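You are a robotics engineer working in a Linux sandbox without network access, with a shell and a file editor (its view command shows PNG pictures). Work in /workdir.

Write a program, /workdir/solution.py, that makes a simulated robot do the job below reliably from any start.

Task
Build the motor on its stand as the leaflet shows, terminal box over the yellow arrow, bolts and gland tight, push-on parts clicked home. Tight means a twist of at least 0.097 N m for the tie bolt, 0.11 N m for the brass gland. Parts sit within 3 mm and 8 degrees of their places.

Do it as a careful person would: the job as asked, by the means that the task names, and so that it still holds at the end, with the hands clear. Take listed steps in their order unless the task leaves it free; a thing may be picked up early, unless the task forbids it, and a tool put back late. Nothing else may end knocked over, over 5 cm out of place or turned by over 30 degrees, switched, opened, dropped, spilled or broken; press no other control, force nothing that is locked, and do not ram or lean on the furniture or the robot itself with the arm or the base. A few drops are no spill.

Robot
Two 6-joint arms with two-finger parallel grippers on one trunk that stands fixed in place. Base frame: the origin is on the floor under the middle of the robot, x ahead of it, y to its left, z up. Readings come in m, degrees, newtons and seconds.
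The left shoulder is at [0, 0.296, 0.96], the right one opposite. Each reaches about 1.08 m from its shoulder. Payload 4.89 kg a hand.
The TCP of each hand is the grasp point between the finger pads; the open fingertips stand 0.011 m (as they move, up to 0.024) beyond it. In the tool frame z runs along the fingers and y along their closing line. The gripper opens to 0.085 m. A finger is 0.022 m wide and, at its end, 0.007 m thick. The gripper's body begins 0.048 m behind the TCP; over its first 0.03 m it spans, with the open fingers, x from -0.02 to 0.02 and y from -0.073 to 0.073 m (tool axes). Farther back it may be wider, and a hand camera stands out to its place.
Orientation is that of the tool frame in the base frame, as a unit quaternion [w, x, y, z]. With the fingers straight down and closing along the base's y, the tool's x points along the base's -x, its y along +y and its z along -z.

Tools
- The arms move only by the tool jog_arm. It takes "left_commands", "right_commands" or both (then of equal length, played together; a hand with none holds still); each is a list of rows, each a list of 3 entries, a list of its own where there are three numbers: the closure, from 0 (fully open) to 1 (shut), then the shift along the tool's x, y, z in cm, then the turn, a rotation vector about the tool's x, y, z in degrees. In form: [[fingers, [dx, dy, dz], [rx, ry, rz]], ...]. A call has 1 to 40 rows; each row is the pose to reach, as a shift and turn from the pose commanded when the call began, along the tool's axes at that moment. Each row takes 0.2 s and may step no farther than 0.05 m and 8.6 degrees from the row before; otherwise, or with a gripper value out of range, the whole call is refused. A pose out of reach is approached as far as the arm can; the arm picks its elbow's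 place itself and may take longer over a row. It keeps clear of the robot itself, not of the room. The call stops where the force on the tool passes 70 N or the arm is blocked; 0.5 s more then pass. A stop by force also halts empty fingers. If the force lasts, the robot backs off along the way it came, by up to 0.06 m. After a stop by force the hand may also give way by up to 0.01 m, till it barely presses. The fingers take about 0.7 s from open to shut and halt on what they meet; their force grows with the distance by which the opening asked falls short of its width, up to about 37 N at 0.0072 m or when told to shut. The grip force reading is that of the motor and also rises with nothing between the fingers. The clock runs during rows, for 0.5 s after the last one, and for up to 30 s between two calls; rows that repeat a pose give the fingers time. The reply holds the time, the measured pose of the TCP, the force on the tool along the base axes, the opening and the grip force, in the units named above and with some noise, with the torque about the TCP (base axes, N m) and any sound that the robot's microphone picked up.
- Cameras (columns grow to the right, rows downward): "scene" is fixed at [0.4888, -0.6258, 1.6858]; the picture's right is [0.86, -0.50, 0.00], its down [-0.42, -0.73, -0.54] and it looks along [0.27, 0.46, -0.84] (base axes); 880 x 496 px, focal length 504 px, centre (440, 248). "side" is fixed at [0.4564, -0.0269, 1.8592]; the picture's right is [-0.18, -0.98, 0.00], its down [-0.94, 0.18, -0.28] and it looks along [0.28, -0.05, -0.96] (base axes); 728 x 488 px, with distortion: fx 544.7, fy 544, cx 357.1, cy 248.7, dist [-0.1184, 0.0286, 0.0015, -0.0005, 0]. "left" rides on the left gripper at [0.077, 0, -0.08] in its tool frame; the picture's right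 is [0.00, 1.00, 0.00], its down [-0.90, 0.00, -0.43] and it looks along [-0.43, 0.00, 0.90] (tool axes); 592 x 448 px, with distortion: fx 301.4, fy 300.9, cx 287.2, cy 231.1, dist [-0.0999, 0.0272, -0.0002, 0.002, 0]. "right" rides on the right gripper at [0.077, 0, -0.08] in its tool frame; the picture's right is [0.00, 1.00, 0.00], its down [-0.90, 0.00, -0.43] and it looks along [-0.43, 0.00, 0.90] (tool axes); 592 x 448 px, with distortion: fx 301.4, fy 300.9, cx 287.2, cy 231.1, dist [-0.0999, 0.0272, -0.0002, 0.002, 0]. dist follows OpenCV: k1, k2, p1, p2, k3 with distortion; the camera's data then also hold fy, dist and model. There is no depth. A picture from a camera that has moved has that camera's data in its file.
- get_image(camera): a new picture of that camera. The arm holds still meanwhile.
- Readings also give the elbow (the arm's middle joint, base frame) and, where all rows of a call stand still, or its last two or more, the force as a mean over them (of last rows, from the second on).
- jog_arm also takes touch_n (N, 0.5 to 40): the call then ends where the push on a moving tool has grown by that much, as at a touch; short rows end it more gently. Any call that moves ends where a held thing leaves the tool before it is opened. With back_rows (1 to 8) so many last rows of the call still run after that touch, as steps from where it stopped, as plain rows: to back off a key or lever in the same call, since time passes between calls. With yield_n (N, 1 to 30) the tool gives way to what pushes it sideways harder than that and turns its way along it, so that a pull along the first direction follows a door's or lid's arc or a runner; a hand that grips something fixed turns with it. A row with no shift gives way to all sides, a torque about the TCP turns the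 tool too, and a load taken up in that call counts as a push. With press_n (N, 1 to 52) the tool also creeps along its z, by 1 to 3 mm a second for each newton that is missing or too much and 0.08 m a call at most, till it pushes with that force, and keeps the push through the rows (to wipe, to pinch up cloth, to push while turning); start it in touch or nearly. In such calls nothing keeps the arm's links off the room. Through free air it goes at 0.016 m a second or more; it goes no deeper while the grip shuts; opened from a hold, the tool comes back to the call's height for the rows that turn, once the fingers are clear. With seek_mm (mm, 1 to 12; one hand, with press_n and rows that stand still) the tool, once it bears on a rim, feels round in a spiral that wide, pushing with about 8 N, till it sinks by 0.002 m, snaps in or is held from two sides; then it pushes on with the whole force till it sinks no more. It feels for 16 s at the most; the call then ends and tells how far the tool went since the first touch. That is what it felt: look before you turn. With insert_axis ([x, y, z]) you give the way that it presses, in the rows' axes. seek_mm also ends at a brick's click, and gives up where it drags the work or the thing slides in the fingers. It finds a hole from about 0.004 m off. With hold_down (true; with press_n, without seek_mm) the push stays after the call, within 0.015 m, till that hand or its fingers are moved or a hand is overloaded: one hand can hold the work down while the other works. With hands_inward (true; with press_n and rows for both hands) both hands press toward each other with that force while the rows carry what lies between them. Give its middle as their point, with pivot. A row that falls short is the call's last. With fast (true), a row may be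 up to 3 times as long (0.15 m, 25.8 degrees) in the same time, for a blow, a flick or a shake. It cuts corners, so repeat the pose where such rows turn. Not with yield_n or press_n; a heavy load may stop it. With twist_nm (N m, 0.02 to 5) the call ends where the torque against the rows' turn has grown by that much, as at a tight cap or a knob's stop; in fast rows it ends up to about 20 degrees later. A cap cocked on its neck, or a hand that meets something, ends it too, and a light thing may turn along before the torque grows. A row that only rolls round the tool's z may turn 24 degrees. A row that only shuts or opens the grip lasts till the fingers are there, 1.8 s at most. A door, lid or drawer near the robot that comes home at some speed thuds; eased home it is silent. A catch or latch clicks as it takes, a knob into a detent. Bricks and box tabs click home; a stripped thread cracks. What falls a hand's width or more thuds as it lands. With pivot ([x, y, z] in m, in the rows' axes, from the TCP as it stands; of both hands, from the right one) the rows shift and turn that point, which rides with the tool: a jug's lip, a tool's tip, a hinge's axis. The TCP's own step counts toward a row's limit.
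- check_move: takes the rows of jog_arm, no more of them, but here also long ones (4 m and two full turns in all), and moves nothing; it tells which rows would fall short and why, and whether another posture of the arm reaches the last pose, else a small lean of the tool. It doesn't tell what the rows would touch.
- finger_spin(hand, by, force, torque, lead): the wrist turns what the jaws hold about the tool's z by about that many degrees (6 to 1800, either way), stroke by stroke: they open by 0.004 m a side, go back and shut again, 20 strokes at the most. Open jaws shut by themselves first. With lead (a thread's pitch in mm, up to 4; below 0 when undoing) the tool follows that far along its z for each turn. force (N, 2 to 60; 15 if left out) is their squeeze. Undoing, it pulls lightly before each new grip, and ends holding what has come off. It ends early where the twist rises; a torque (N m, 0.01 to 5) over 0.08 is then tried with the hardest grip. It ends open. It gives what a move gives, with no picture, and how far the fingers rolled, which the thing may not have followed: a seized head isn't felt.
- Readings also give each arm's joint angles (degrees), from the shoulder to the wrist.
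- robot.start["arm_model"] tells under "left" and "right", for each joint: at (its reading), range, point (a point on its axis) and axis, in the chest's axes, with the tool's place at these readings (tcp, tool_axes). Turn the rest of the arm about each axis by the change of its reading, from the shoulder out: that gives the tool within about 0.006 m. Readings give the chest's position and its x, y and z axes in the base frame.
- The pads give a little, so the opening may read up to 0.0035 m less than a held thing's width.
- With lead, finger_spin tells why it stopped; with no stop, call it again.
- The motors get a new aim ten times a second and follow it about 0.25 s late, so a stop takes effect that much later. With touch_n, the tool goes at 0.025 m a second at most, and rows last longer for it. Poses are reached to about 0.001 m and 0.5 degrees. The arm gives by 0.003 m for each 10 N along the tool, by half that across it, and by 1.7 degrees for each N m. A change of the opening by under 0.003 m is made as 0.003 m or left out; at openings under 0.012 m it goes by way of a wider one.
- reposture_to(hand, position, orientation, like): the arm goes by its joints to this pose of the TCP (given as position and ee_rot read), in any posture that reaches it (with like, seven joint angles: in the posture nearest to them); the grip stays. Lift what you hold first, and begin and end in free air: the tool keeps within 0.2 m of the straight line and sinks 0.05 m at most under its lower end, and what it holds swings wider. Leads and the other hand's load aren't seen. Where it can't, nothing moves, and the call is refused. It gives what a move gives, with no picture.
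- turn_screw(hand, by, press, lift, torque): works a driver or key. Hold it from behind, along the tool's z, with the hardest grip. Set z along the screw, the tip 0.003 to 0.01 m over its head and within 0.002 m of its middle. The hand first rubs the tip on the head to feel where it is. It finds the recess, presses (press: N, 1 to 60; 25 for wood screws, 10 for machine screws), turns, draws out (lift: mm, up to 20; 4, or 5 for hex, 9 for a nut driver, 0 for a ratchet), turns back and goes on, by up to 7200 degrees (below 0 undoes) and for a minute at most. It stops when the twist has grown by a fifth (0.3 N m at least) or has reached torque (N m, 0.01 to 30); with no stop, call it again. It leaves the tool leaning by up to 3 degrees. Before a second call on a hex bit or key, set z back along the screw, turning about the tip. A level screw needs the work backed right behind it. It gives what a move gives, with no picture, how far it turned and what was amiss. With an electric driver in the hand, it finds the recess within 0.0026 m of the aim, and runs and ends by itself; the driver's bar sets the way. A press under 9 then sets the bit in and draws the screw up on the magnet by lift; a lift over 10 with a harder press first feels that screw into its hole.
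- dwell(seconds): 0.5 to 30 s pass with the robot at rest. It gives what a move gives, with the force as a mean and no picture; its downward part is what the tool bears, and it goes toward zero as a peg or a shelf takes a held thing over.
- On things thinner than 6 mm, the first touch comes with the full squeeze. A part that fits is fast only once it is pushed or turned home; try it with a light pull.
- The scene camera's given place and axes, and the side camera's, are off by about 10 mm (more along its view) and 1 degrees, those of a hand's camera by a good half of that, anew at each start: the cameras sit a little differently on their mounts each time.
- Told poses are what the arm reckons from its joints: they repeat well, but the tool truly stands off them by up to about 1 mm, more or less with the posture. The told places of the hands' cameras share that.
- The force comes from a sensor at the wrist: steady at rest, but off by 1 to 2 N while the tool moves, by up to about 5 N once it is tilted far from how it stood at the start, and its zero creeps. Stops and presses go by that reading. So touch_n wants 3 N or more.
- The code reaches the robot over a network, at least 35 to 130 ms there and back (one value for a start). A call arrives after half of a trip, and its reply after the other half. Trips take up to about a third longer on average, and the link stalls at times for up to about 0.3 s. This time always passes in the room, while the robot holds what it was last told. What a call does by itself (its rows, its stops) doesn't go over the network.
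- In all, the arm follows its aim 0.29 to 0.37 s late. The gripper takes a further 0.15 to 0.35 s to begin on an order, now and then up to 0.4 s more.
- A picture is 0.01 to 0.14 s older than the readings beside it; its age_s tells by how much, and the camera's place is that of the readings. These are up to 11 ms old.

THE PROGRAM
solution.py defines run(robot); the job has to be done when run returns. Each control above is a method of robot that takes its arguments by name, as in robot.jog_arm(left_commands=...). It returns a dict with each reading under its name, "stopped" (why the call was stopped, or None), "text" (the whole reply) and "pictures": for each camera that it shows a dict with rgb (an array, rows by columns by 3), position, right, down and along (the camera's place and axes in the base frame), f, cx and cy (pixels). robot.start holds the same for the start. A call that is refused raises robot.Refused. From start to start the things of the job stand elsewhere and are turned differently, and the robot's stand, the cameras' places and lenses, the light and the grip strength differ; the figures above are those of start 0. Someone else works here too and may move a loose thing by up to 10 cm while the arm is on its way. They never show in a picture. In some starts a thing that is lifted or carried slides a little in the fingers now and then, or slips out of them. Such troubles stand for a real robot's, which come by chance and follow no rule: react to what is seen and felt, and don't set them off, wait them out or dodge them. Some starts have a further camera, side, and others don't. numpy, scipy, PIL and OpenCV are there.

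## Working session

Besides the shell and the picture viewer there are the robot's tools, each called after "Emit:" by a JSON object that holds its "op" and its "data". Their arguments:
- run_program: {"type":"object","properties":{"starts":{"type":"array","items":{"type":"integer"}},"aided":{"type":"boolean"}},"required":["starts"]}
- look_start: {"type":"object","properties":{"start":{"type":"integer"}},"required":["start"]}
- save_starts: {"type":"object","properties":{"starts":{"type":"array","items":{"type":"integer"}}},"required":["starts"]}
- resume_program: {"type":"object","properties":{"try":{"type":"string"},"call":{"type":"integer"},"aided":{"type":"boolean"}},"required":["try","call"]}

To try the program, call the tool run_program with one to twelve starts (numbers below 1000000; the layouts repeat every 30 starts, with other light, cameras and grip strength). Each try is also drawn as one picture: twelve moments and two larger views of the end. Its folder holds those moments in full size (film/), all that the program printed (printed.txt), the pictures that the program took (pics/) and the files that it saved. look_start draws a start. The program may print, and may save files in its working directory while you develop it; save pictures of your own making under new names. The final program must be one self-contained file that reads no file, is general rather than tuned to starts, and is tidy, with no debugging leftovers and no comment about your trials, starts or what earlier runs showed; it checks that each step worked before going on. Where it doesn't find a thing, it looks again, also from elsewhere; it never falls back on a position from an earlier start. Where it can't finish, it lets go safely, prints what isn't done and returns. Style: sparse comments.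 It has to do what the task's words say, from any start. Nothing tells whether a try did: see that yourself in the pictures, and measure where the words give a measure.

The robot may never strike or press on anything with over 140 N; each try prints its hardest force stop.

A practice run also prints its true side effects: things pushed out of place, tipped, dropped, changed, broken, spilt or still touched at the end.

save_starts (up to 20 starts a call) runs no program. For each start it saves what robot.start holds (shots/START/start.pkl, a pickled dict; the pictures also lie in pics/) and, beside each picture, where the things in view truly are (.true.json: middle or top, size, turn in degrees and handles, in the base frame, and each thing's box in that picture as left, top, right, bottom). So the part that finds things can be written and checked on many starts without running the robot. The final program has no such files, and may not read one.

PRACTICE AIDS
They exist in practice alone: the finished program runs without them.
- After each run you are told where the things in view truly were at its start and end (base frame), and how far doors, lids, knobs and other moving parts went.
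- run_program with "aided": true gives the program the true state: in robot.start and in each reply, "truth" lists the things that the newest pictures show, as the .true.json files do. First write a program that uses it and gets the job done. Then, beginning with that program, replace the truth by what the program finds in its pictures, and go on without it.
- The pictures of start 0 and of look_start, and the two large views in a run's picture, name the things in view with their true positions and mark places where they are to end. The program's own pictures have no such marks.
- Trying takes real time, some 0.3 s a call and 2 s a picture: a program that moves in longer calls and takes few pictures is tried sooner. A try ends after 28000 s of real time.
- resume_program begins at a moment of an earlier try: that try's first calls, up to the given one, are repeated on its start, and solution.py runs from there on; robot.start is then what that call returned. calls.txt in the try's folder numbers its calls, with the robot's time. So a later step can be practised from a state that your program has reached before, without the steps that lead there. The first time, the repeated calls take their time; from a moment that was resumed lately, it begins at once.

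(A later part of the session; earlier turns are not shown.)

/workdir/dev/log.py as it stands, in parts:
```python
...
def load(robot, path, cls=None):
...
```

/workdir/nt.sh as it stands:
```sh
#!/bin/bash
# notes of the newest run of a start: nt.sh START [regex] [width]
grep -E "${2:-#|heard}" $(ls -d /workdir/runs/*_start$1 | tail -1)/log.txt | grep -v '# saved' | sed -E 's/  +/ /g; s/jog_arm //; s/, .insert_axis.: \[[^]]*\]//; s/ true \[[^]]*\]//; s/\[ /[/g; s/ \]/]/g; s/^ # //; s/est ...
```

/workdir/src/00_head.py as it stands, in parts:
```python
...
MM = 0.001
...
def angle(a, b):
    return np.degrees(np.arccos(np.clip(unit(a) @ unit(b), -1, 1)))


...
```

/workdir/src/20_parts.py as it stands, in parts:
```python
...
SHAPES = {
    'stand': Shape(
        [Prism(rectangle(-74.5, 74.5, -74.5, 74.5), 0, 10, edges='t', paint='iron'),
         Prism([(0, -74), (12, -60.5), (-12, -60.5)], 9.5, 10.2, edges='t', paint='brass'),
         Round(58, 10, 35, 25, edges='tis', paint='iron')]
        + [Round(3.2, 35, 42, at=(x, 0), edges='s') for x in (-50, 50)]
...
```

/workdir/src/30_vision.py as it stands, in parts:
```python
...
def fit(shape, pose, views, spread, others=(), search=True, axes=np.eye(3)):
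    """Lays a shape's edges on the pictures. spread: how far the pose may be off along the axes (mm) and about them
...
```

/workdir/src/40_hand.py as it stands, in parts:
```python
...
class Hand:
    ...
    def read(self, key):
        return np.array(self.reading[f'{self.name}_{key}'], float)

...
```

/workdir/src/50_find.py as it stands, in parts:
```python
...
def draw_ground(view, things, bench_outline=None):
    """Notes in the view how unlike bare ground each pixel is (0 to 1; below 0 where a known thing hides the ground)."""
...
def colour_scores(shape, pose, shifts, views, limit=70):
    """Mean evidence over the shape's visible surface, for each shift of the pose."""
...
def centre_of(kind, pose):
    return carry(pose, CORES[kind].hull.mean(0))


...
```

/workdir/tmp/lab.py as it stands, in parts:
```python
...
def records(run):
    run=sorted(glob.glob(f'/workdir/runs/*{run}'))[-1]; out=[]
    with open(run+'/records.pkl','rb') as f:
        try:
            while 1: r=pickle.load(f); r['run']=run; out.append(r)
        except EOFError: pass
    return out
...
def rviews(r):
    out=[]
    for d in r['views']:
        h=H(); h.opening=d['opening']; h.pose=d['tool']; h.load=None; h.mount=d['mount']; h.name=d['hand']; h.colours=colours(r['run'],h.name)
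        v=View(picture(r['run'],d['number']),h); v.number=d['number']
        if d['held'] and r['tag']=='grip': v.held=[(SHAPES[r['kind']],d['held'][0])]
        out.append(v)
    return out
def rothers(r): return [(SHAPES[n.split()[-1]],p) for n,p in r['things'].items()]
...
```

```bash
cd /workdir; cat src/50_find.py; cat tmp/lab.py tmp/pics.py
```

```text
# ---------------------------------------------------------------- finding things

BENCH = 0.725
CELL = 2 * MM
CORNER = np.array([0.4, -0.8])
GRID = np.stack(np.meshgrid(np.arange(0.4, 1.3, CELL), np.arange(-0.8, 0.9, CELL), indexing='ij'), -1)
HIDDEN = 255


def cell_of(points, size=CELL, cells=GRID.shape[:2]):
    index = np.rint((points[..., :2] - CORNER) / size).astype(int)
    return np.clip(index[..., 0], 0, cells[0] - 1), np.clip(index[..., 1], 0, cells[1] - 1)


def disc(radius):
    return cv2.getStructuringElement(cv2.MORPH_ELLIPSE, (2 * round(radius) + 1,) * 2)


def colour_table(views):
    """Log-likelihood of each paint for each colour code of one camera; its last column is that of the best paint."""
    rgb = np.vstack([view.rgb[::4, ::4].reshape(-1, 3) for view in views]).astype(float)
    bench = np.median(rgb[(rgb[:, 1] > 1.07 * rgb[:, 0]) & (rgb[:, 1] > 1.02 * rgb[:, 2])], 0) + 8

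    def tones(rgb):
        red, green, blue = np.log((rgb + 8) / bench).T
        return np.c_[(red + green + blue) / 3, red - green, blue - green]

    seen, columns = tones(np.indices((64, 64, 64)).reshape(3, -1).T * 4 + 1.5), []
    for light, red, blue, *spread in PAINTS.values():
        shown = np.minimum(np.exp(np.array([[red, 0, blue]]) + light - (red + blue) / 3) * bench - 8, 255)
        columns.append(-4 * np.log1p((((seen - tones(shown)) / spread) ** 2).sum(1) / 5) - np.log(spread).sum())
    mirrored = np.max([columns[PAINT_NAMES.index(name)] for name in ('white', 'grey', 'dark', 'bench')], 0)
    columns[PAINT_NAMES.index('steel')] = np.maximum(columns[PAINT_NAMES.index('steel')], mirrored - 1)
    return np.array(columns + [np.max(columns, 0)], np.float32).T.copy()


def colour_codes(rgb):
    return (rgb // 4) @ np.array([4096, 64, 1])


def draw_ground(view, things, bench_outline=None):
    """Notes in the view how unlike bare ground each pixel is (0 to 1; below 0 where a known thing hides the ground)."""
    ground = np.full(view.rgb.shape[:2], 0 if bench_outline is None else HIDDEN, np.uint8)
    eye, ahead = view.pose[:3, 3], view.pose[:3, 2]

    def fill(points, value):
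        points = points[(points - eye) @ ahead > 0.01]
        if len(points) > 2:
            cv2.fillConvexPoly(ground, cv2.convexHull(np.rint(view.project(points)).astype(np.int32)), value)

    if bench_outline is not None:
        pixels = np.dstack(np.meshgrid(*(np.arange(0, size, 4) + 1.5 for size in ground.shape[::-1]))).reshape(-1, 2)
        on = bench_outline[cell_of(view.on_level(pixels, BENCH))].reshape(-(-ground.shape[0] // 4), -1)
        ground[cv2.resize(on.astype(np.uint8), ground.shape[::-1], interpolation=cv2.INTER_NEAREST) > 0] = 0
    solids = [(carry(pose, solid.hull), solid.paint) for shape, pose in things for solid in shape.solids]
    for hull, paint in sorted(solids, key=lambda solid: solid[0][:, 2].max()):
        fill(hull, PAINT_NAMES.index(paint) if paint in ('grey', 'iron') else HIDDEN)
    for solid in view.fingers:
        fill(carry(view.tool @ SIDEWAYS, solid.hull), HIDDEN)
    known = (ground != HIDDEN) & (cv2.dilate(ground, disc(1)) == cv2.erode(ground, disc(1)))
    table, codes = view.hand.colours, colour_codes(view.rgb)
    texture = cv2.GaussianBlur(np.sqrt(view.tensor[..., 0] + view.tensor[..., 2]) * known, (0, 0), 1.5)
    odd = np.maximum((table[codes, -1] - table[codes, ground * known]) / 2.5, texture / 4 - 1)
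    for paint in np.unique(ground[known & (ground > 0)]):
        light = np.log(view.rgb[ground == paint].mean(1) + 8)
        light -= np.median(light)
        odd[ground == paint] = np.max([odd[ground == paint], light / 0.12 - 1, -light / 0.3 - 1.5], 0)
    view.odd = np.where(known, np.clip(odd, 0, 1), -1).astype(np.float32)


def evidence(view, points, paints):
    """How much better those paints explain the picture at these points than the known ground does, and where that is seen."""
    pixels, table = view.project(points), view.hand.colours
    odd, codes = view.sample(view.odd, pixels, cv2.INTER_NEAREST), colour_codes(view.sample(view.rgb, pixels))
    seen = view.inside(pixels) & (odd >= 0)
    return np.clip((table[codes, paints] - table[codes, -1] + 2.5 * odd) / 2, -1, 1) * seen, seen


def survey_level(views, z, paint, stride=2):
    """Mean evidence for a paint over the level z."""
    points = np.dstack([GRID[::stride, ::stride], np.full(GRID[::stride, ::stride].shape[:2], z)])
    total, count = np.zeros((2, *points.shape[:2]), np.float32)
    for view in views:
        near = norm(points[..., :2] - view.pose[:2, 3]) < 1.4 * (view.pose[2, 3] - BENCH)
        gain, seen = evidence(view, points[near], paint)
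        total[near] += gain
        count[near] += seen
    return total / (count + 0.5)


def bench_map(views):
    """The bench top's outline, and what stands at its back: the leaflet and bins."""
    green, count = np.zeros((2, *GRID.shape[:2]), np.float32)
    points = np.dstack([GRID, np.full(GRID.shape[:2], BENCH)])
    for view in views:
        draw_ground(view, [])
        near = norm(GRID - view.pose[:2, 3]) < 0.65
        pixels = view.project(points[near])
        seen = view.inside(pixels) & (view.sample(view.odd, pixels, cv2.INTER_NEAREST) >= 0)
        fits = view.hand.colours[colour_codes(view.sample(view.rgb, pixels))]
        green[near] += seen & (fits[:, 0] == fits[:, -1])
        count[near] += seen
    bare = cv2.morphologyEx((green > 0.3 * count).astype(np.uint8), cv2.MORPH_OPEN, disc(3))
    _, labels, stats, _ = cv2.connectedComponentsWithStats(bare)
    top = labels == 1 + np.argmax(stats[1:, cv2.CC_STAT_AREA])
    outline = cv2.fillConvexPoly(np.zeros_like(bare), cv2.convexHull(cv2.findNonZero(top.astype(np.uint8))), 1)
    covered = (outline & ~top).astype(np.uint8)
    covered[GRID[..., 0] > 1.2] |= 1 - outline[GRID[..., 0] > 1.2]
    _, labels = cv2.connectedComponents(cv2.morphologyEx(covered, cv2.MORPH_OPEN, disc(25)))
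    backdrop = np.isin(labels, labels[(GRID[..., 0] > 1.2) & (labels > 0)]).astype(np.uint8)
    return outline > 0, cv2.dilate(backdrop, disc(11)) & covered > 0


def best_views(views, point, count):
    """The views that show the point nearest and most from above."""
    showing = [view for view in views if view.sees(point[None])[0] and view.inside(view.project(point), 8)]
    return sorted(showing, key=lambda view: norm((view.pose[:3, 3] - point) * (1.5, 1.5, 1)))[:count]


def colour_scores(shape, pose, shifts, views, limit=70):
    """Mean evidence over the shape's visible surface, for each shift of the pose."""
    total = np.zeros(len(shifts))
    for view in views:
        eye = carry(inverse(pose), view.pose[:3, 3])
        facing = (unit(eye - shape.points) * shape.normals).sum(1)
        chosen = np.flatnonzero(facing > 0.15)
        chosen = chosen[::len(chosen) // limit + 1]
        chosen = chosen[~shape.hides(eye, shape.points[chosen])]
        gain, _ = evidence(view, carry(pose, shape.points[chosen]) + shifts[:, None], shape.paints[chosen])
        total += gain @ facing[chosen] / (facing[chosen].sum() + 1e-9)
    return total / max(len(views), 1)


def clearance(shape, pose, support):
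    """How far the shape is above the support; below 0 if it is sunk into it."""
    points = carry(pose, shape.points)
    least = np.min([support[cell_of(points + offset)] for offset in 3 * MM * np.array([X, -X, Y, -Y])], 0)
    return (points[:, 2] - least).min()


def lowered(shape, pose, support):
    return shifted(pose, -clearance(shape, pose, support) * Z)


def resting(shape, rotation, place, support):
    """The pose with its middle over the place."""
    return lowered(shape, frame((*(place[:2] - (rotation @ shape.middle)[:2]), BENCH), rotation), support)


def leans(kind, place, support):
    """Level and, if the place is by the edge of a plate, tipped over that edge."""
    ring = np.array([polar(0.8 * SHAPES[kind].reach, a) for a in range(0, 360, 15)])
    heights = support[cell_of(place + ring)]
    if kind in LEVEL or np.ptp(heights) == 0:
        return [UP]
    return [UP, turn(np.cross(unit(np.r_[(heights - heights.mean()) @ ring, 0]), Z), 17)]


def rotations(kind):
    period = PERIODS.get(kind, 0)
    for rest in RESTS.get(kind, (UP,)):
        turns = (period if kind != 'gland' else 0) if abs(rest[2, 2]) > 0.9 else 360
        yield from (turn(Z, a) @ rest for a in range(0, max(turns, 1), 15))


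def centre_of(kind, pose):
    return carry(pose, CORES[kind].hull.mean(0))


def likely_places(kind, views, allowed):
    """Peaks of the paint of the part's most telling solid, at its height in each way that the part may lie."""
    shape, core, places, chosen = SHAPES[kind], CORES[kind], [], []
    radius, bore = np.median(np.ptp(core.hull, axis=0)) / 2, getattr(core, 'bore', 0) * (kind == 'stator')
    half = int(1.5 * radius / (2 * CELL)) + 2
    rho = norm(np.indices((2 * half + 1,) * 2).T - half) * 2 * CELL
    inner, outer = (rho <= radius) & (rho >= bore), rho > radius + 2 * CELL
    heights = {round((core.hull @ rest[2]).max() - (shape.points @ rest[2]).min(), 2) for rest in RESTS.get(kind, (UP,))}
    for height in heights:
        level = survey_level(views, BENCH + height, PAINT_NAMES.index(core.paint))
        level = cv2.filter2D(level, -1, inner / inner.sum()) - 0.6 * cv2.filter2D(np.maximum(level, 0), -1, outer / outer.sum())
        level[~allowed[::2, ::2]] = -9
        peaks = np.argwhere((level == cv2.dilate(level, disc(min(radius / (2 * CELL), 10)))) & (level > -0.5))
        places += [(level[i, j], GRID[2 * i, 2 * j]) for i, j in peaks]
    for _, place in sorted(places, key=first, reverse=True)[:60]:
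        if all(norm(place - other) > 10 * MM for other in chosen):
            chosen.append(place)
    return chosen


def judged(shape, pose, views, spread, others, axes=UP):
    """Fits the pose. Returns its rating by edges and colours, the pose, and how much of its edges is seen."""
    pose, met, length = fit(shape, pose, views, spread, others, axes=axes)
    return met + 0.4 * colour_scores(shape, pose, np.zeros((1, 3)), views, 300)[0], pose, length


def likeliest(trials):
    """Of fits to the same views, the one that explains the most."""
    usual = np.mean([length for _, _, length in trials]) + 1
    return max(trials, key=lambda trial: (trial[0] - 0.75) * (1 + trial[2] / usual))[:2]


def screw_contrast(pose, views):
    """Above 0 where the pictures show the block's screws on its top, below 0 where they show that face plain."""
    screws, gaps = (np.array([(x, y, 34) for x in xs for y in (-5, 5)]) * MM for xs in ((-10, 0, 10), (-5, 5)))
    total = 0
    for view in views:
        way = view.pose[:3, 3] - carry(pose, screws.mean(0))
        area = unit(way) @ pose[:3, 2] / norm(way) ** 2
        if area > 2 and view.sees(carry(pose, screws)).mean() > 0.6:
            tones = [np.log(view.sample(view.rgb, view.project(carry(pose, spots))) + 8.0).mean(0) for spots in (screws, gaps)]
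            total += area * np.clip((tones[0] - tones[1]) @ (-1, 1, 0) / 0.04 - 1, -1, 1)
    return total


def screws_on_top(pose, views, others):
    """The block fits its outline in four ways; this is the one that agrees with its screws."""
    shape = SHAPES['block']
    ways = [swung(pose, pose[:3, 1], a, carry(pose, shape.middle)) for a in QUARTERS]
    ways = [fit(shape, way, views[:4], (1, 1, 1, 2, 2, 2), others, False)[0] for way in ways]
    return max(ways, key=lambda way: screw_contrast(way, views) - (way[2, 2] < -0.7))


def explain(kind, guesses, views, others, support, slide):
    """The best fit from the guesses (likeliest first) and from its quarter turns, with its rating."""
    shape, free = SHAPES[kind], np.array((slide, slide, 5, 14, 14, 15))
    usual = free * (1, 1, 0, 0, 0, 1) if kind in LEVEL else free

    def trial(pose, spread, doubt=0.0):
        rating, pose, length = judged(shape, pose, views[:4], spread, others)
        return rating - doubt - np.interp(clearance(shape, pose, support) / MM, (-20, -3, 3, 12), (0.5, 0, 0, 0.1)), pose, length

    trials = [trial(pose, usual) for pose in guesses[:3]]
    if max(trials, key=first)[0] < 0.45:
        return 0, None
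    trials += [trial(pose, usual) for pose in guesses[3:9]]
    pose = likeliest(trials)[1]
    if kind in LEVEL:
        trials.append(trial(pose, free / 2, 0.08))
    else:
        turns = [swung(pose, axis, a, centre_of(kind, pose)) for axis in pose[:3, :3].T for a in QUARTERS[1:]]
        trials += [trial(lowered(shape, way, support), free, 0.03) for way in turns]
    pose = likeliest(trials)[1]
    rating, pose = likeliest(trials + [trial(pose, share * usual) for share in (0.3, 0.6, 1.2)])
    return rating, screws_on_top(pose, views, others) if kind == 'block' else pose


def tidied(kind, pose, support):
    """The pose set level and down on the support, where it nearly is."""
    shape = SHAPES[kind]
    if kind in RINGS and pose[2, 2] < 0:
        pose = swung(pose, pose[:3, 0], 180, centre_of(kind, pose))
    up, facet = pose[2, :3], {60: 60, 180: 90}.get(PERIODS.get(kind), 1e-6)
    flat = np.sign(up[2]) * Z if abs(up[2]) > 0.7 else np.r_[polar(1, heading(up) - wrapped(heading(up) - 90, facet)), 0]
    hard_to_see = kind in (*RINGS, 'gland') and np.ptp(support[cell_of(carry(pose, shape.points))]) == 0
    if angle(up, flat) < (12 if hard_to_see else 4.5):
        pose = swung(pose, np.cross(pose[:3, :3] @ flat, Z), angle(up, flat), centre_of(kind, pose))
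    return lowered(shape, pose, support) if abs(clearance(shape, pose, support)) < 3.5 * MM else pose


def find(kind, views, others, allowed, support):
    """The best pose of that kind of thing in the views, with its rating."""
    shape, best = SHAPES[kind], (0, None)
    steps = np.linspace(-1, 1, 7) * max(0.25 * shape.reach, 9 * MM)
    shifts = np.array([(x, y, 0) for x in steps for y in steps])
    for place in likely_places(kind, views, allowed)[:14]:
        near, guesses, kept = best_views(views, np.r_[place, BENCH + 0.02], 8), [], []
        for lean, rotation in itertools.product(leans(kind, place, support), rotations(kind)) if near else ():
            middle = place + (rotation @ (shape.middle - CORES[kind].hull.mean(0)))[:2]
            pose = resting(shape, lean @ rotation, middle, support)
            scores = colour_scores(shape, pose, shifts, near[:4])
            guesses.append((scores.max(), shifted(pose, shifts[scores.argmax()])))
        for score, pose in sorted(guesses, key=first, reverse=True):
            if score > -0.2 and all(apart(pose, other)[1] > 16 for other in kept):
                kept.append(pose)
        if kept:
            best = max(best, explain(kind, kept, near, others, support, max(steps[1] - steps[0], 6 * MM) / MM), key=first)
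        if best[0] > 0.8:
            break
    return best


def held_pose(kind, view, others):
    """The pose of the part between the fingers, with its rating. It may have slid, or swung about the closing line."""
    (shape, pose), view.held = view.held[0], []
    draw_ground(view, [])
    closing, pads = view.tool[:3, 1], carry(view.tool, (tip_depth(view.opening) - 5 * MM) * Z)
    across = unit(np.cross(closing, Z))
    axes = np.c_[across, closing, np.cross(across, closing)]

    def trial(pose, spread, doubt):
        rating, pose, length = judged(shape, pose, [view], spread, others, axes)
        return rating - doubt, pose, length

    trials = [trial(pose, (0.7, 0.5, 0.7, 1, 2, 1), 0), trial(shifted(pose, -4 * MM * Z), (0.5, 0.5, 8, 1.5, 7, 2), 0.06)]
    trials += [trial(swung(shifted(pose, -3 * MM * Z), closing, a, pads), (6, 0.5, 7, 1, 12, 2), 0.2)
               for a in (-80, -60, -40, -20, 20, 40, 60, 80)]
    if kind == 'gland':
        trials.append(trial(swung(pose, closing, 180, centre_of(kind, pose)), (2, 0.5, 2, 1, 3, 1), 0.05))
    note('held', *[f'{t[0]:.2f}' for t in trials])
    rating, pose = likeliest(trials)
    view.held = [(shape, pose)]
    return rating, pose


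def pose_on_axis(kind, pose, height, views, others):
    """The best fit of a part at that pose, or stuck up to that much above it, with its rating."""
    shape, yaw = SHAPES[kind], 30 if PERIODS.get(kind) == 60 else 2 * (kind in PERIODS)
    for view in views:
        draw_ground(view, [])
    trials = [judged(shape, pose, views, (1.5, 1.5, 2, 1.5, 1.5, yaw), others)]
    for rise in np.arange(-4 * MM, height + 8 * MM, 8 * MM):
        rating, stuck, length = judged(shape, shifted(pose, rise * Z), views, (4, 4, 5, 12, 12, yaw), others)
        trials.append((rating - 0.08, stuck, length))
    note('axis', *[f'{t[0]:.2f}' for t in trials])
    return likeliest(trials)
def note(*a,**k): pass
import sys,glob,pickle,time,json,os
for f in sorted(glob.glob('/workdir/src/*.py')):
    if os.path.basename(f)<os.environ.get('UPTO','99'): exec(compile(open(f).read(),f,'exec'))
np.set_printoptions(precision=4,suppress=True,linewidth=160)
TZ=0.725
class H: pass
def oldview(run,name,cache={}):
    p=pickle.load(open(f'{run}/{name}.pkl','rb'))
    h=H(); x=pickle.load(open(run+'/cal.pk','rb'))[p['hand']]; h.eye=frame(x[:3],Rotation.from_rotvec(x[3:]).as_matrix()); h.name=p['hand']
    return View(p,h,p['open'])
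def overlay(view,items,scale=3,size=None,others=()):
    allp=[]
    for shape,pose in items:
        allp.append(edge_marks(shape,pose,view,others)[1])
    P=np.vstack(allp)
    if len(P)==0: return np.zeros((size or 50,size or 50,3),np.uint8)
    c=(P.min(0)+P.max(0))/2; h=(P.max(0)-P.min(0)).max()/2+8
    if size: scale=size/(2*h)
    n=int(round(2*h*scale)); M=np.array([[-scale,0,scale*(c[0]+h)],[0,-scale,scale*(c[1]+h)]])
    im=cv2.warpAffine(view.rgb[...,::-1].copy(),M,(n,n),flags=cv2.INTER_CUBIC)
    im=(255*(im/255.)**0.75).astype(np.uint8)
    for P,col in zip(allp,itertools.cycle([(0,0,255),(255,0,255),(0,255,255)])):
        for q in P@M[:,:2].T+M[:,2]: cv2.circle(im,(int(q[0]*8),int(q[1]*8)),7,col,-1,cv2.LINE_AA,3)
    return im
def sheet(ims,cols,out):
    h=max(i.shape[0] for i in ims);w=max(i.shape[1] for i in ims)
    ims=[np.pad(i,((0,h-i.shape[0]),(0,w-i.shape[1]),(0,0))) for i in ims]
    while len(ims)%cols: ims.append(np.zeros_like(ims[0]))
    cv2.imwrite(out,np.vstack([np.hstack(ims[i:i+cols]) for i in range(0,len(ims),cols)]))
def dims(shape,items,span=5):
    """per line: fitted outward, z, x, y offsets (mm)"""
    out=[]
    lines=list(shape.lines)
    for li,line in enumerate(lines):
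        c=(line[:,:3].min(0)+line[:,:3].max(0))/2
        A=[];E=[];W=[]
        for pose,view in items:
            eye=carry(inverse(pose),view.pose[:3,3])
            class S: pass
            s=S(); s.edges=lambda e:[line]; s.hides=shape.hides
            pts,pix,nor,sl,w=edge_marks(s,pose,view)
            if len(pts)<2: continue
            loc=carry(inverse(pose),pts); sl=sl@pose[:3,:3]
            idx=np.argmin(norm(loc[:,None]-line[None,:,:3]),1); t=line[idx,3:]
            outw=np.cross(t,Z)
            off=np.arange(-span,span+.1,0.5)
            e,h=edge_peaks(view.edge_strength(pix[:,None]+off[:,None]*nor[:,None],nor[:,None]),off*0.5); e=e*2
            A.append(np.c_[(sl*outw).sum(1),sl[:,2],sl[:,0],sl[:,1]]*MM);E.append(e);W.append(w*h/(h+6))
        if not A: continue
        A=np.vstack(A);E=np.concatenate(E);W=np.concatenate(W);x=np.zeros(4)
        for it in range(10):
            t=W/(1+((E-A@x)/0.7)**2); x=np.linalg.solve((A.T*t)@A+np.eye(4)*0.5,(A.T*t)@E)
        if abs(line[0,5])<0.5: print(f'  line {li} c={np.round(c/MM,1)} half={np.round((line[:,:2].max(0)-c[:2])/MM,1)} out {x[0]:+.2f} z {x[1]:+.2f} xy {x[2]:+.2f} {x[3]:+.2f} q {t.sum()/len(t):.2f}')
def up(x,y,z,yaw=0): return frame((x,y,z),turn(Z,yaw))
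class Bot: pass
def survey(n,cal=True):
    f=sorted(glob.glob(f'/workdir/runs/*_start{n}/survey.pkl'))[-1]
    d=pickle.load(open(f,'rb')); b=Bot(); b.start=d['start']
    hands={k:Hand(b,k) for k in('left','right')}; views=[]; truth={}
    for name,pic,reading,tr in d['views']:
        h=hands[name]; h.reading=reading; v=View(pic,h); views.append(v)
        for t in tr or []: truth[(t['name'],round(t['centre'][0],2),round(t['centre'][1],2))]=t
    c=f[:-4]+'.cal'
    for h in hands.values(): h.colours=colour_table([v for v in views if v.hand is h])
    if cal:
        if os.path.exists(c) and cal!='new':
            for k,m in pickle.load(open(c,'rb')).items(): hands[k].mount=m
        else:
            for h in hands.values():
                t=time.time(); k=calibrate(h,[v for v in views if v.hand is h]); e=inverse(MOUNT)@h.mount
                0 and print(n,h.name,k,(e[:3,3]/MM).round(1),np.degrees(rotvec(e[:3,:3])).round(2),round(time.time()-t,1))
            pickle.dump({k:h.mount for k,h in hands.items()},open(c,'wb'))
    return hands,views,list(truth.values())
STARTS=sorted({int(f.split('_start')[1].split('/')[0]) for f in glob.glob('/workdir/runs/*_start*/survey.pkl')})
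def ortho(views,z=0.74,s=1/0.0016,xr=(0.58,1.1),yr=(-0.52,0.42)):
    xx,yy=np.meshgrid(np.arange(xr[1],xr[0],-1/s),np.arange(yr[1],yr[0],-1/s),indexing='ij')
    P=np.dstack([xx,yy,0*xx+z]); best=np.full(xx.shape,9.); out=np.zeros(xx.shape+(3,),np.uint8)
    for v in views:
        uv=v.project(P).astype(np.float32); d=norm(P[...,:2]-v.pose[:2,3]); ok=v.inside(uv)&((uv[...,1]<270)|(abs(uv[...,0]-290)<95))&(d<best)
        out[ok]=cv2.remap(v.rgb,uv,None,cv2.INTER_LINEAR)[ok]; best[ok]=d[ok]
    return out[...,::-1].copy()
KIND={'motor flange':'flange','stator frame':'stator','rear shield':'shield','small rotor':'rotor','sealed bearing':'bearing','preload washer':'washer','shaft seal':'seal','motor capacitor':'capacitor','terminal block':'block','tie bolt':'bolt','brass gland':'gland','terminal box lid':'lid'}
def records(run):
    run=sorted(glob.glob(f'/workdir/runs/*{run}'))[-1]; out=[]
    with open(run+'/records.pkl','rb') as f:
        try:
            while 1: r=pickle.load(f); r['run']=run; out.append(r)
        except EOFError: pass
    return out
@functools.cache
def picfiles(run): return sorted([f for f in glob.glob(run+'/pics/*.png') if not f.split('/')[-1].startswith('000')],key=lambda f:int(f.split('/')[-1].split('_')[0]))
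def picture(run,k):
    f=picfiles(run)[k-1]; p=json.load(open(f[:-3]+'json')); p['rgb']=cv2.imread(f)[...,::-1].copy(); return p
@functools.lru_cache(4)
def colours(run,name):
    return np.load(pickle.load(open(sorted(glob.glob(run+'/state*.pkl'))[0],'rb'))['big'])[name]
def rviews(r):
    out=[]
    for d in r['views']:
        h=H(); h.opening=d['opening']; h.pose=d['tool']; h.load=None; h.mount=d['mount']; h.name=d['hand']; h.colours=colours(r['run'],h.name)
        v=View(picture(r['run'],d['number']),h); v.number=d['number']
        if d['held'] and r['tag']=='grip': v.held=[(SHAPES[r['kind']],d['held'][0])]
        out.append(v)
    return out
def rothers(r): return [(SHAPES[n.split()[-1]],p) for n,p in r['things'].items()]
def rtruth(r):
    T=[t for t in r['truth'] if KIND.get(t['name'])==r['kind']]
    c=carry(r['pose'] if r['pose'] is not None else r['before'],SHAPES[r['kind']].middle)
    return min(T,key=lambda t:norm(t['centre']-c)) if T else None
import sys,glob,cv2,numpy as np
run=sorted(glob.glob(f'/workdir/runs/*{sys.argv[1]}'))[-1]
fs=sorted([f for f in glob.glob(run+'/pics/*.png') if not f.split('/')[-1].startswith('000')],key=lambda f:int(f.split('/')[-1].split('_')[0]))
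ims=[]
for a in sys.argv[2:]:
    f=fs[int(a)] if a.startswith('-') else fs[int(a)-1]
    im=cv2.imread(f)[::-1,::-1]; im=(255*(im/255.)**0.8).astype(np.uint8); ims.append(im); print(f.split('/')[-1],end=' ')
c=len(ims) if len(ims)<3 else 2 if len(ims)<=4 else 3
while len(ims)%c: ims.append(ims[0]*0)
cv2.imwrite('/workdir/tmp/a.png',np.vstack([np.hstack(ims[i:i+c]) for i in range(0,len(ims),c)]))
```

```bash
cd /workdir; cat src/30_vision.py; python tmp/pics.py 026_start6 102 103 100 101
```

```text
# ---------------------------------------------------------------- the hand

MOUNT = frame((0.0769, 0, -0.08), turn(Y, -25.45) @ np.c_[Y, -X, Z])
SIDEWAYS = frame(rotation=np.c_[Y, Z, X])


def tip_depth(opening):
    """How far the fingertips stand beyond the TCP."""
    return (np.sqrt(57.15 ** 2 - (opening / MM / 2 - 4.9) ** 2) - 31.9) * MM


@functools.cache
def hand_solids(width):
    """Both fingers, opened to that many mm, and the body: outlines in the tool's (y, z), raised along its x."""
    y, z = width / 2, tip_depth(width * MM) / MM
    finger = [(rectangle(y, y + 7, z - 37, z), 11), (rectangle(y + 7, y + 12.5, z - 37, z - 6.5), 8),
              ([(y + 1, z - 37), (6, -72), (20, -76), (y + 14, z - 37)], 19),
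              ([(y + 10, z - 37), (y / 4 + 46, 1.3 * z - 104), (y / 4 + 60, 1.3 * z - 102), (y + 30, z - 43)], 15)]
    fingers = []
    for corners, half in finger:
        corners = np.array(corners, float)
        fingers += [Prism(corners, -half, half, edges=''), Prism(corners[::-1] * (-1, 1), -half, half, edges='')]
    body = [Prism([(-42, -100), (42, -100), (42, -78), (22, -48), (-22, -48), (-42, -78)], -20, 20, edges=''),
            Prism(rectangle(-34, 34, -190, -99), -38, 38, edges=''),
            Prism(rectangle(-16, 16, -122, -82), -58, -30, edges=''),
            Prism(rectangle(-17, 17, -118, -80), 62, 101, edges='')]
    return fingers, body


@functools.cache
def hand_points(width):
    """Points on the fingers' ends and on the rest of the hand, in the tool's frame."""
    fingers, body = hand_solids(width)
    return [carry(SIDEWAYS, Shape(solids, (), spacing).points).astype(np.float32)
            for solids, spacing in ((fingers[:4], 4.5 * MM), (fingers[4:] + body, 13 * MM))]


# ---------------------------------------------------------------- pictures

class View:
    """One picture of a hand's camera, placed by the tool's pose and the hand's present calibration."""

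    def __init__(self, picture, hand):
        self.rgb, self.hand, self.opening = picture['rgb'], hand, hand.opening
        self.focal = np.array([picture['f'], picture.get('fy', picture['f'])])
        self.centre = np.array([picture['cx'], picture['cy']])
        self.dist = np.array(picture.get('dist', np.zeros(5)), float)
        axes = Rotation.from_matrix(np.c_[picture['right'], picture['down'], picture['along']]).as_matrix()
        self.tool, self.odd = frame(hand.pose[:3, 3], axes @ MOUNT[:3, :3].T), None
        self.fingers = hand_solids(round(hand.opening / MM))[0]
        self.held = [(hand.load.shape, self.tool @ hand.grip)] if hand.load else []
        smooth = cv2.GaussianBlur(np.sqrt(self.rgb.astype(np.float32) + 6) * 20, (0, 0), 0.6)
        gx, gy = (cv2.Scharr(smooth, -1, *d, scale=1 / 32) for d in ((1, 0), (0, 1)))
        self.tensor = np.dstack([(gx * gx).mean(2), (gx * gy).mean(2), (gy * gy).mean(2)])

    @property
    def pose(self):
        return self.tool @ self.hand.mount

    def project(self, points):
        local = carry(inverse(self.pose), points)
        depth = np.maximum(local[..., 2], 1e-3)
        x, y = np.clip(local[..., 0] / depth, -3, 3), np.clip(local[..., 1] / depth, -3, 3)
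        k1, k2, p1, p2, _ = self.dist
        r2 = x * x + y * y
        scale = 1 + r2 * (k1 + k2 * r2)
        bent = x * scale + 2 * p1 * x * y + p2 * (r2 + 2 * x * x), y * scale + p1 * (r2 + 2 * y * y) + 2 * p2 * x * y
        return np.stack(bent, -1) * self.focal + self.centre

    def directions(self, pixels):
        """Rays in the camera's own axes, with z = 1."""
        seen = ((np.asarray(pixels, float) - self.centre) / self.focal).reshape(-1, 1, 2)
        flat = cv2.undistortPoints(seen, np.eye(3), self.dist).reshape(-1, 2)
        return np.c_[flat, np.ones(len(flat))]

    def on_level(self, pixels, z):
        rays, eye = self.directions(pixels) @ self.pose[:3, :3].T, self.pose[:3, 3]
        return eye + rays * ((z - eye[2]) / np.minimum(rays[:, 2], -1e-3))[:, None]

    def inside(self, pixels, margin=3):
        size = np.array(self.rgb.shape[1::-1])
        return ((pixels > margin) & (pixels < size - 1 - margin)).all(-1)

    def sees(self, points, others=()):
        """Which points are in the picture, hidden neither by the fingers nor by others: (shape, pose) each."""
        eye = self.pose[:3, 3]
        seen = self.inside(self.project(points))
        back = inverse(self.tool @ SIDEWAYS)
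        for solid in self.fingers:
            seen &= ~solid.hides(carry(back, eye), carry(back, points))
        for shape, pose in [*others, *self.held]:
            way, offset = points - eye, carry(pose, shape.middle) - eye
            share = np.clip(way @ offset / (way * way).sum(1), 0, 1)
            near = seen & (norm(way * share[:, None] - offset) < shape.reach)
            if near.any():
                back = inverse(pose)
                seen[near] = ~shape.hides(carry(back, eye), carry(back, points[near]))
        return seen

    def sample(self, image, pixels, mode=cv2.INTER_LINEAR):
        flat = pixels.astype(np.float32).reshape(-1, 2)
        padded = np.pad(flat, ((0, -len(flat) % 1024 + 1024), (0, 0))).reshape(-1, 1024, 2)
        values = cv2.remap(image, padded, None, mode)
        return values.reshape(-1, *image.shape[2:])[:len(flat)].reshape(*pixels.shape[:-1], *image.shape[2:])

    def edge_strength(self, pixels, normals):
        """Contrast across a line, less the contrast along it."""
        xx, xy, yy = np.moveaxis(self.sample(self.tensor, pixels), -1, 0)
        across = xx * normals[..., 0] ** 2 + 2 * xy * normals[..., 0] * normals[..., 1] + yy * normals[..., 1] ** 2
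        along = xx + yy - across
        return np.maximum(np.sqrt(np.maximum(across, 0)) - 0.7 * np.sqrt(np.maximum(along, 0)), 0)


def edge_marks(shape, pose, view, others=()):
    """Visible edge points: place, pixel, normal in the picture, pixels per metre along that normal, weight."""
    eye = carry(inverse(pose), view.pose[:3, 3])
    marks = np.vstack(shape.edges(eye))
    marks = marks[~shape.hides(eye, marks[:, :3])]
    marks = marks[view.sees(carry(pose, marks[:, :3]), others)]
    points = carry(pose, marks[:, :3])
    pixels = view.project(points)
    slopes = np.stack([view.project(points + 1e-4 * axis) - pixels for axis in (X, Y, Z)], -1) / 1e-4
    along = np.einsum('nij,nj->ni', slopes, marks[:, 3:] @ pose[:3, :3].T)
    normals = unit(along[:, ::-1] * (1, -1))
    return points, pixels, normals, np.einsum('nij,ni->nj', slopes, normals), np.minimum(norm(along) * MM, 2)


def fit(shape, pose, views, spread, others=(), search=True, axes=np.eye(3)):
    """Lays a shape's edges on the pictures. spread: how far the pose may be off along the axes (mm) and about them
    (degrees). Returns the pose, the share of edges met and their whole length in pixels."""
    spread = np.maximum(np.array(spread, float) * np.repeat([MM, np.pi / 180], 3), 1e-7)
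    random, moved, met = np.random.default_rng(0), np.zeros(6), 0.0
    for scale in ((1, 0.4, 0.15) if search else ()) + (0, 0, 0):
        pivot = carry(pose, shape.middle)
        marks = [edge_marks(shape, pose, view, others) for view in views]
        points, _, _, slopes, weights = (np.concatenate(column) for column in zip(*marks))
        if weights.sum() < 8:
            return pose, 0.0, 0.0
        rows = np.c_[slopes @ axes, np.cross(points - pivot, slopes) @ axes]
        span = int(np.clip(np.percentile(norm(rows * spread), 90) * scale * 1.5 + 3, 3, 45))
        offsets = np.arange(-span, span + 0.1, 0.5)
        strength = np.vstack([view.edge_strength(pixels[:, None] + offsets[:, None] * normals[:, None], normals[:, None])
                              for view, (_, pixels, normals, _, _) in zip(views, marks)])
        if scale:
            step = best_step(rows, strength, weights, spread * scale, random)
        else:
            step, met = settle_step(rows, strength, weights, offsets, spread, moved)
        pose, moved = nudged(pose, np.r_[axes @ step[:3], axes @ step[3:]], pivot), moved + step
    return pose, met, weights.sum()


def best_step(rows, strength, weights, spread, random):
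    keep = slice(None, None, len(rows) // 400 + 1)
    rows, strength, weights = rows[keep], strength[keep], weights[keep]
    merit, size = strength / (strength + 6), strength.shape[1]
    blurs = {}

    def scores(steps, blur):
        if blur not in blurs:
            blurs[blur] = cv2.GaussianBlur(merit, (8 * blur + 1, 1), blur).ravel()
        index = np.clip((2 * steps @ rows.T + size / 2).astype(int), 0, size - 1)
        return blurs[blur][index + size * np.arange(len(rows))] @ weights

    steps = np.vstack([np.zeros(6), random.uniform(-1, 1, (900, 6)) * spread])
    for width, blur in ((0.15, 1 + size // 30), (0.07, 1 + size // 60), (0.03, 1)):
        best = steps[np.argsort(-scores(steps, blur))[:12]]
        steps = np.vstack([best, np.repeat(best, 35, 0) + random.normal(size=(420, 6)) * width * spread])
    return steps[np.argmax(scores(steps, 1))]


def edge_peaks(strength, offsets):
    """Offset and height of the best edge near each mark."""
    inner = strength[:, 1:-1]
    peaks = (inner >= strength[:, :-2]) & (inner > strength[:, 2:])
    index = np.argmax(peaks * np.sqrt(inner) * np.exp(-offsets[1:-1] ** 2 / 6), 1)
    every = np.arange(len(index))
    a, b, c = (strength[every, index + k] for k in range(3))
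    found = peaks[every, index]
    return (offsets[index + 1] + 0.25 * (a - c) / np.minimum(a - 2 * b + c, -1e-6)) * found, b * found


def settle_step(rows, strength, weights, offsets, spread, moved):
    errors, height = edge_peaks(strength, offsets)
    step = np.zeros(6)
    for _ in range(4):
        trust = weights * height / (height + 6) / (1 + ((errors - rows @ step) / 0.7) ** 2) * 0.2
        step = np.linalg.solve((rows.T * trust) @ rows + np.diag(spread ** -2), (rows.T * trust) @ errors - moved / spread ** 2)
    return step, np.average((np.abs(errors - rows @ step) < 1.2) & (height > 2.5), weights=weights)

666_right.png 668_right.png 631_right.png 633_right.png 
```

View /workdir/tmp/a.png

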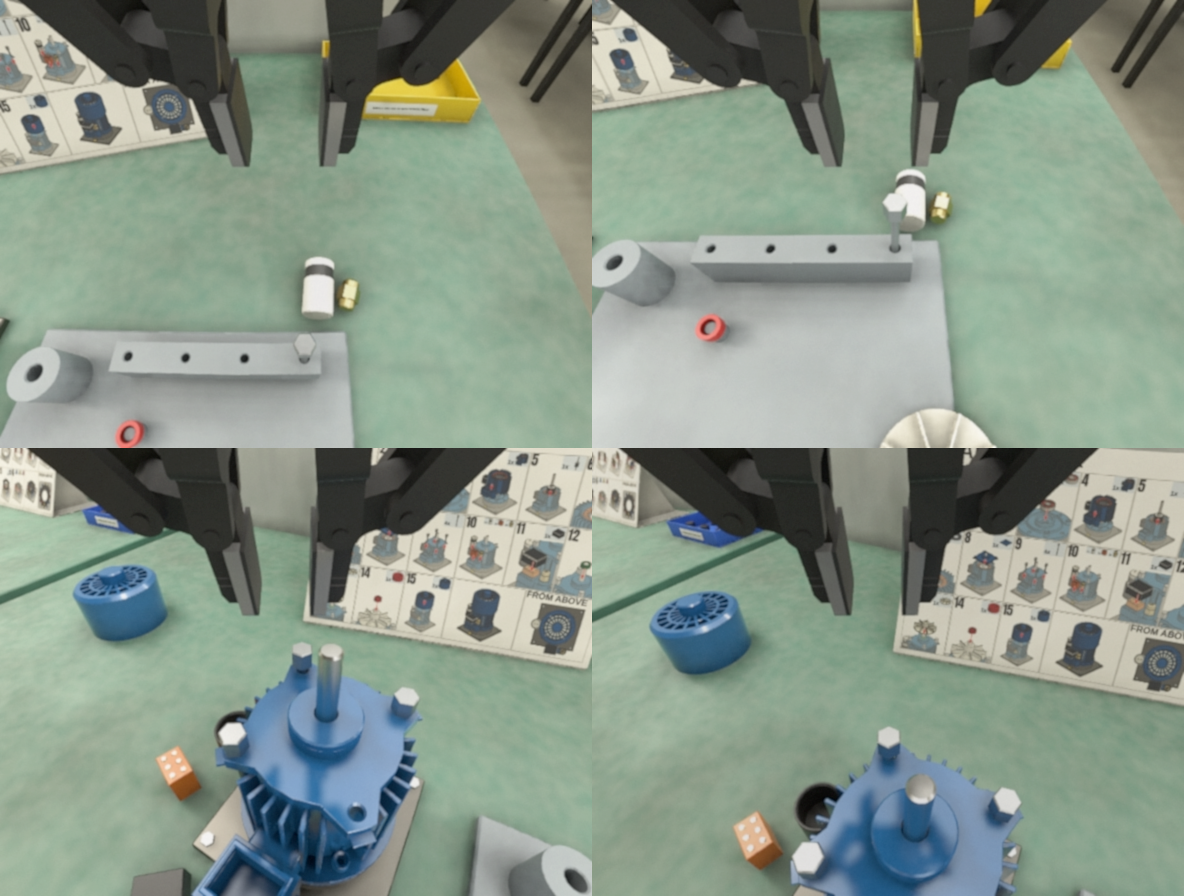

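```bash
cd /workdir; cat > tmp/c1.py <<'E'
exec(open('/workdir/tmp/lab.py').read())
import glob
rows=[]
for run in sorted(glob.glob('/workdir/runs/02[2-6]_start*')):
    if not os.path.exists(run+'/records.pkl') or not glob.glob(run+'/state*.pkl'): continue
    big=np.load(pickle.load(open(sorted(glob.glob(run+'/state*.pkl'))[0],'rb'))['big'])
    for r in records(run.split('/')[-1]):
        if r['tag']=='confirm' and r['kind']=='bolt' and r['before'][2,2]>0.99:
            views=rviews(r); others=rothers(r)
            for v in views: draw_ground(v,others,big['outline'])
            out=[]
            for spread in ((1.5,1.5,1,2,2,30),(5,5,5,14,14,15)):
                pose,met,length=fit(SHAPES['bolt'],r['before'],views,spread,others)
                col=colour_scores(SHAPES['bolt'],pose,np.zeros((1,3)),views,300)[0]
                out.append(f"met {met:.2f} col {col:.2f} len {length:.0f} {versus_(r,pose) if 0 else ''} d {(centre_of('bolt',pose)-centre_of('bolt',r['before']))/MM} tilt {angle(pose[:3,2],Z):.1f}")
            # absent: same test at an empty place
            print(run[-11:],r['name'][:6],f"{r['rest'][0]:.2f}",*out,flush=True)
E
sed -i 's/precision=4/precision=1/' tmp/lab.py; OMP_NUM_THREADS=1 python tmp/c1.py
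```

```text
024_start17 first  0.93 met 0.60 col 0.27 len 173  d [-0.5 -0.  -0.1] tilt 0.3 met 0.61 col 0.25 len 175  d [-0.3 -0.3 -1.2] tilt 1.2
024_start17 second 0.88 met 0.59 col 0.27 len 181  d [-0.4 -0.1 -0.2] tilt 0.5 met 0.62 col 0.27 len 181  d [ 0.1 -0.8 -2.2] tilt 1.2
024_start17 third  0.92 met 0.79 col 0.31 len 194  d [-0.4 -0.1 -0.2] tilt 0.5 met 0.69 col 0.29 len 193  d [-0.1 -0.3 -1.3] tilt 1.4
024_start17 fourth 0.83 met 0.70 col 0.23 len 160  d [-0.4  0.1 -0.2] tilt 0.7 met 0.66 col 0.22 len 159  d [ 0.5  0.  -2.3] tilt 0.8
/024_start2 first  0.77 met 0.64 col 0.26 len 166  d [-0.2 -0.5 -0.1] tilt 0.5 met 0.60 col 0.27 len 161  d [ 0.8 -0.6 -2.2] tilt 1.3
026_start11 first  0.86 met 0.65 col 0.15 len 226  d [ 0.6 -0.2 -0.1] tilt 0.4 met 0.69 col 0.18 len 221  d [ 0.5 -0.5 -0.5] tilt 0.7
026_start11 second 0.98 met 0.76 col 0.38 len 214  d [ 0.1 -0.6 -0.4] tilt 0.6 met 0.73 col 0.39 len 215  d [ 0.6 -0.6 -1. ] tilt 2.0
026_start11 third  0.95 met 0.75 col 0.25 len 215  d [ 0.4 -0.4 -0.4] tilt 0.2 met 0.74 col 0.23 len 216  d [ 1.2 -0.4 -1.5] tilt 1.5
026_start11 fourth 0.97 met 0.83 col 0.30 len 175  d [ 0.4 -0.5 -0.2] tilt 0.4 met 0.80 col 0.32 len 174  d [ 0.9 -0.5 -1. ] tilt 0.8
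026_start19 first  1.00 met 0.77 col 0.42 len 216  d [-0.2  0.  -0.3] tilt 0.4 met 0.64 col 0.41 len 220  d [-0.2 -0.2 -0.3] tilt 1.1
/026_start2 first  0.86 met 0.70 col 0.25 len 215  d [-0.3 -0.7 -0.1] tilt 0.6 met 0.63 col 0.26 len 216  d [-0.2 -0.7  0.2] tilt 1.4
/026_start6 first  0.99 met 0.78 col 0.43 len 213  d [-0.4 -0.5 -0. ] tilt 0.4 met 0.70 col 0.44 len 216  d [-0.4 -0.5 -0. ] tilt 1.1
/026_start6 second 0.91 met 0.73 col 0.43 len 215  d [-0.4 -0.5  0. ] tilt 0.4 met 0.68 col 0.45 len 217  d [-0.3 -0.4 -0. ] tilt 0.9
/026_start6 third  0.92 met 0.59 col 0.43 len 221  d [ 0.  -0.6 -0.1] tilt 0.0 met 0.58 col 0.42 len 223  d [ 0.  -0.5 -0.2] tilt 0.5
/026_start6 fourth 0.67 met 0.63 col 0.03 len 176  d [ 0.3 -0.6 -0.4] tilt 0.5 met 0.56 col 0.03 len 174  d [ 0.7 -0.9 -0.6] tilt 2.0
```

```bash
cd /workdir; ./nt.sh 2 '#' 200 | grep -v wrench | awk '/DONE 3/,/DONE 4/'
```

```text
DONE 3
plan rotor right 7.19 lean 30 width 10 8.0 8.0 direct [869.6 49. 737.6]
confirm rotor 0.93 pics 56,57 e [-0.6 0.1 0.6] tilt 2.5/0 yaw 14.4/-176.0 [0. 175.]
tidied rotor e [0.1 -1. -0.5] tilt 0.0/0 yaw 14.4/-176.0 [0. 175.]
plan rotor right 7.05 lean 30 width 10 8.0 8.0 direct [869.6 49. 737.6]
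held 0.86 0.80 0.36 -0.05 0.05 0.48 0.36 0.09 0.15 -0.10
grip rotor 0.86 turned 2.12 [3.3 -0.9 0.5] pics 58 e [1.3 -0.6 -0.3] tilt 2.1/0 yaw -15.7/-176.0 [25. 200.]
held 0.94 0.88 0.47 0.03 0.29 0.57 0.36 0.20 0.14 -0.02
grip rotor 0.94 turned 0.56 [-0.7 -1. 0.3] pics 60 e [-0.2 -0. 0.3] tilt 0.8/2 yaw 30.3/-130.0 [100. 277.]
guide stator 0.78 1133.84 [0.3 0.4 0.] pics 59,60 e [0.7 0.2 0.] tilt 0.0/0 yaw -89.4/-89.0 [43. 123.]
felt 1.02
axis 0.76 0.65 0.68 0.56 0.49 0.31 0.32 0.27 0.21 0.20 0.07
seated rotor 0.76 [1.3 1.2 1.1] pics 61,62 e [0.7 0.1 1.2] tilt 0.7/0 yaw 30.2/-130.0 [13. 188.]
DONE 4
```

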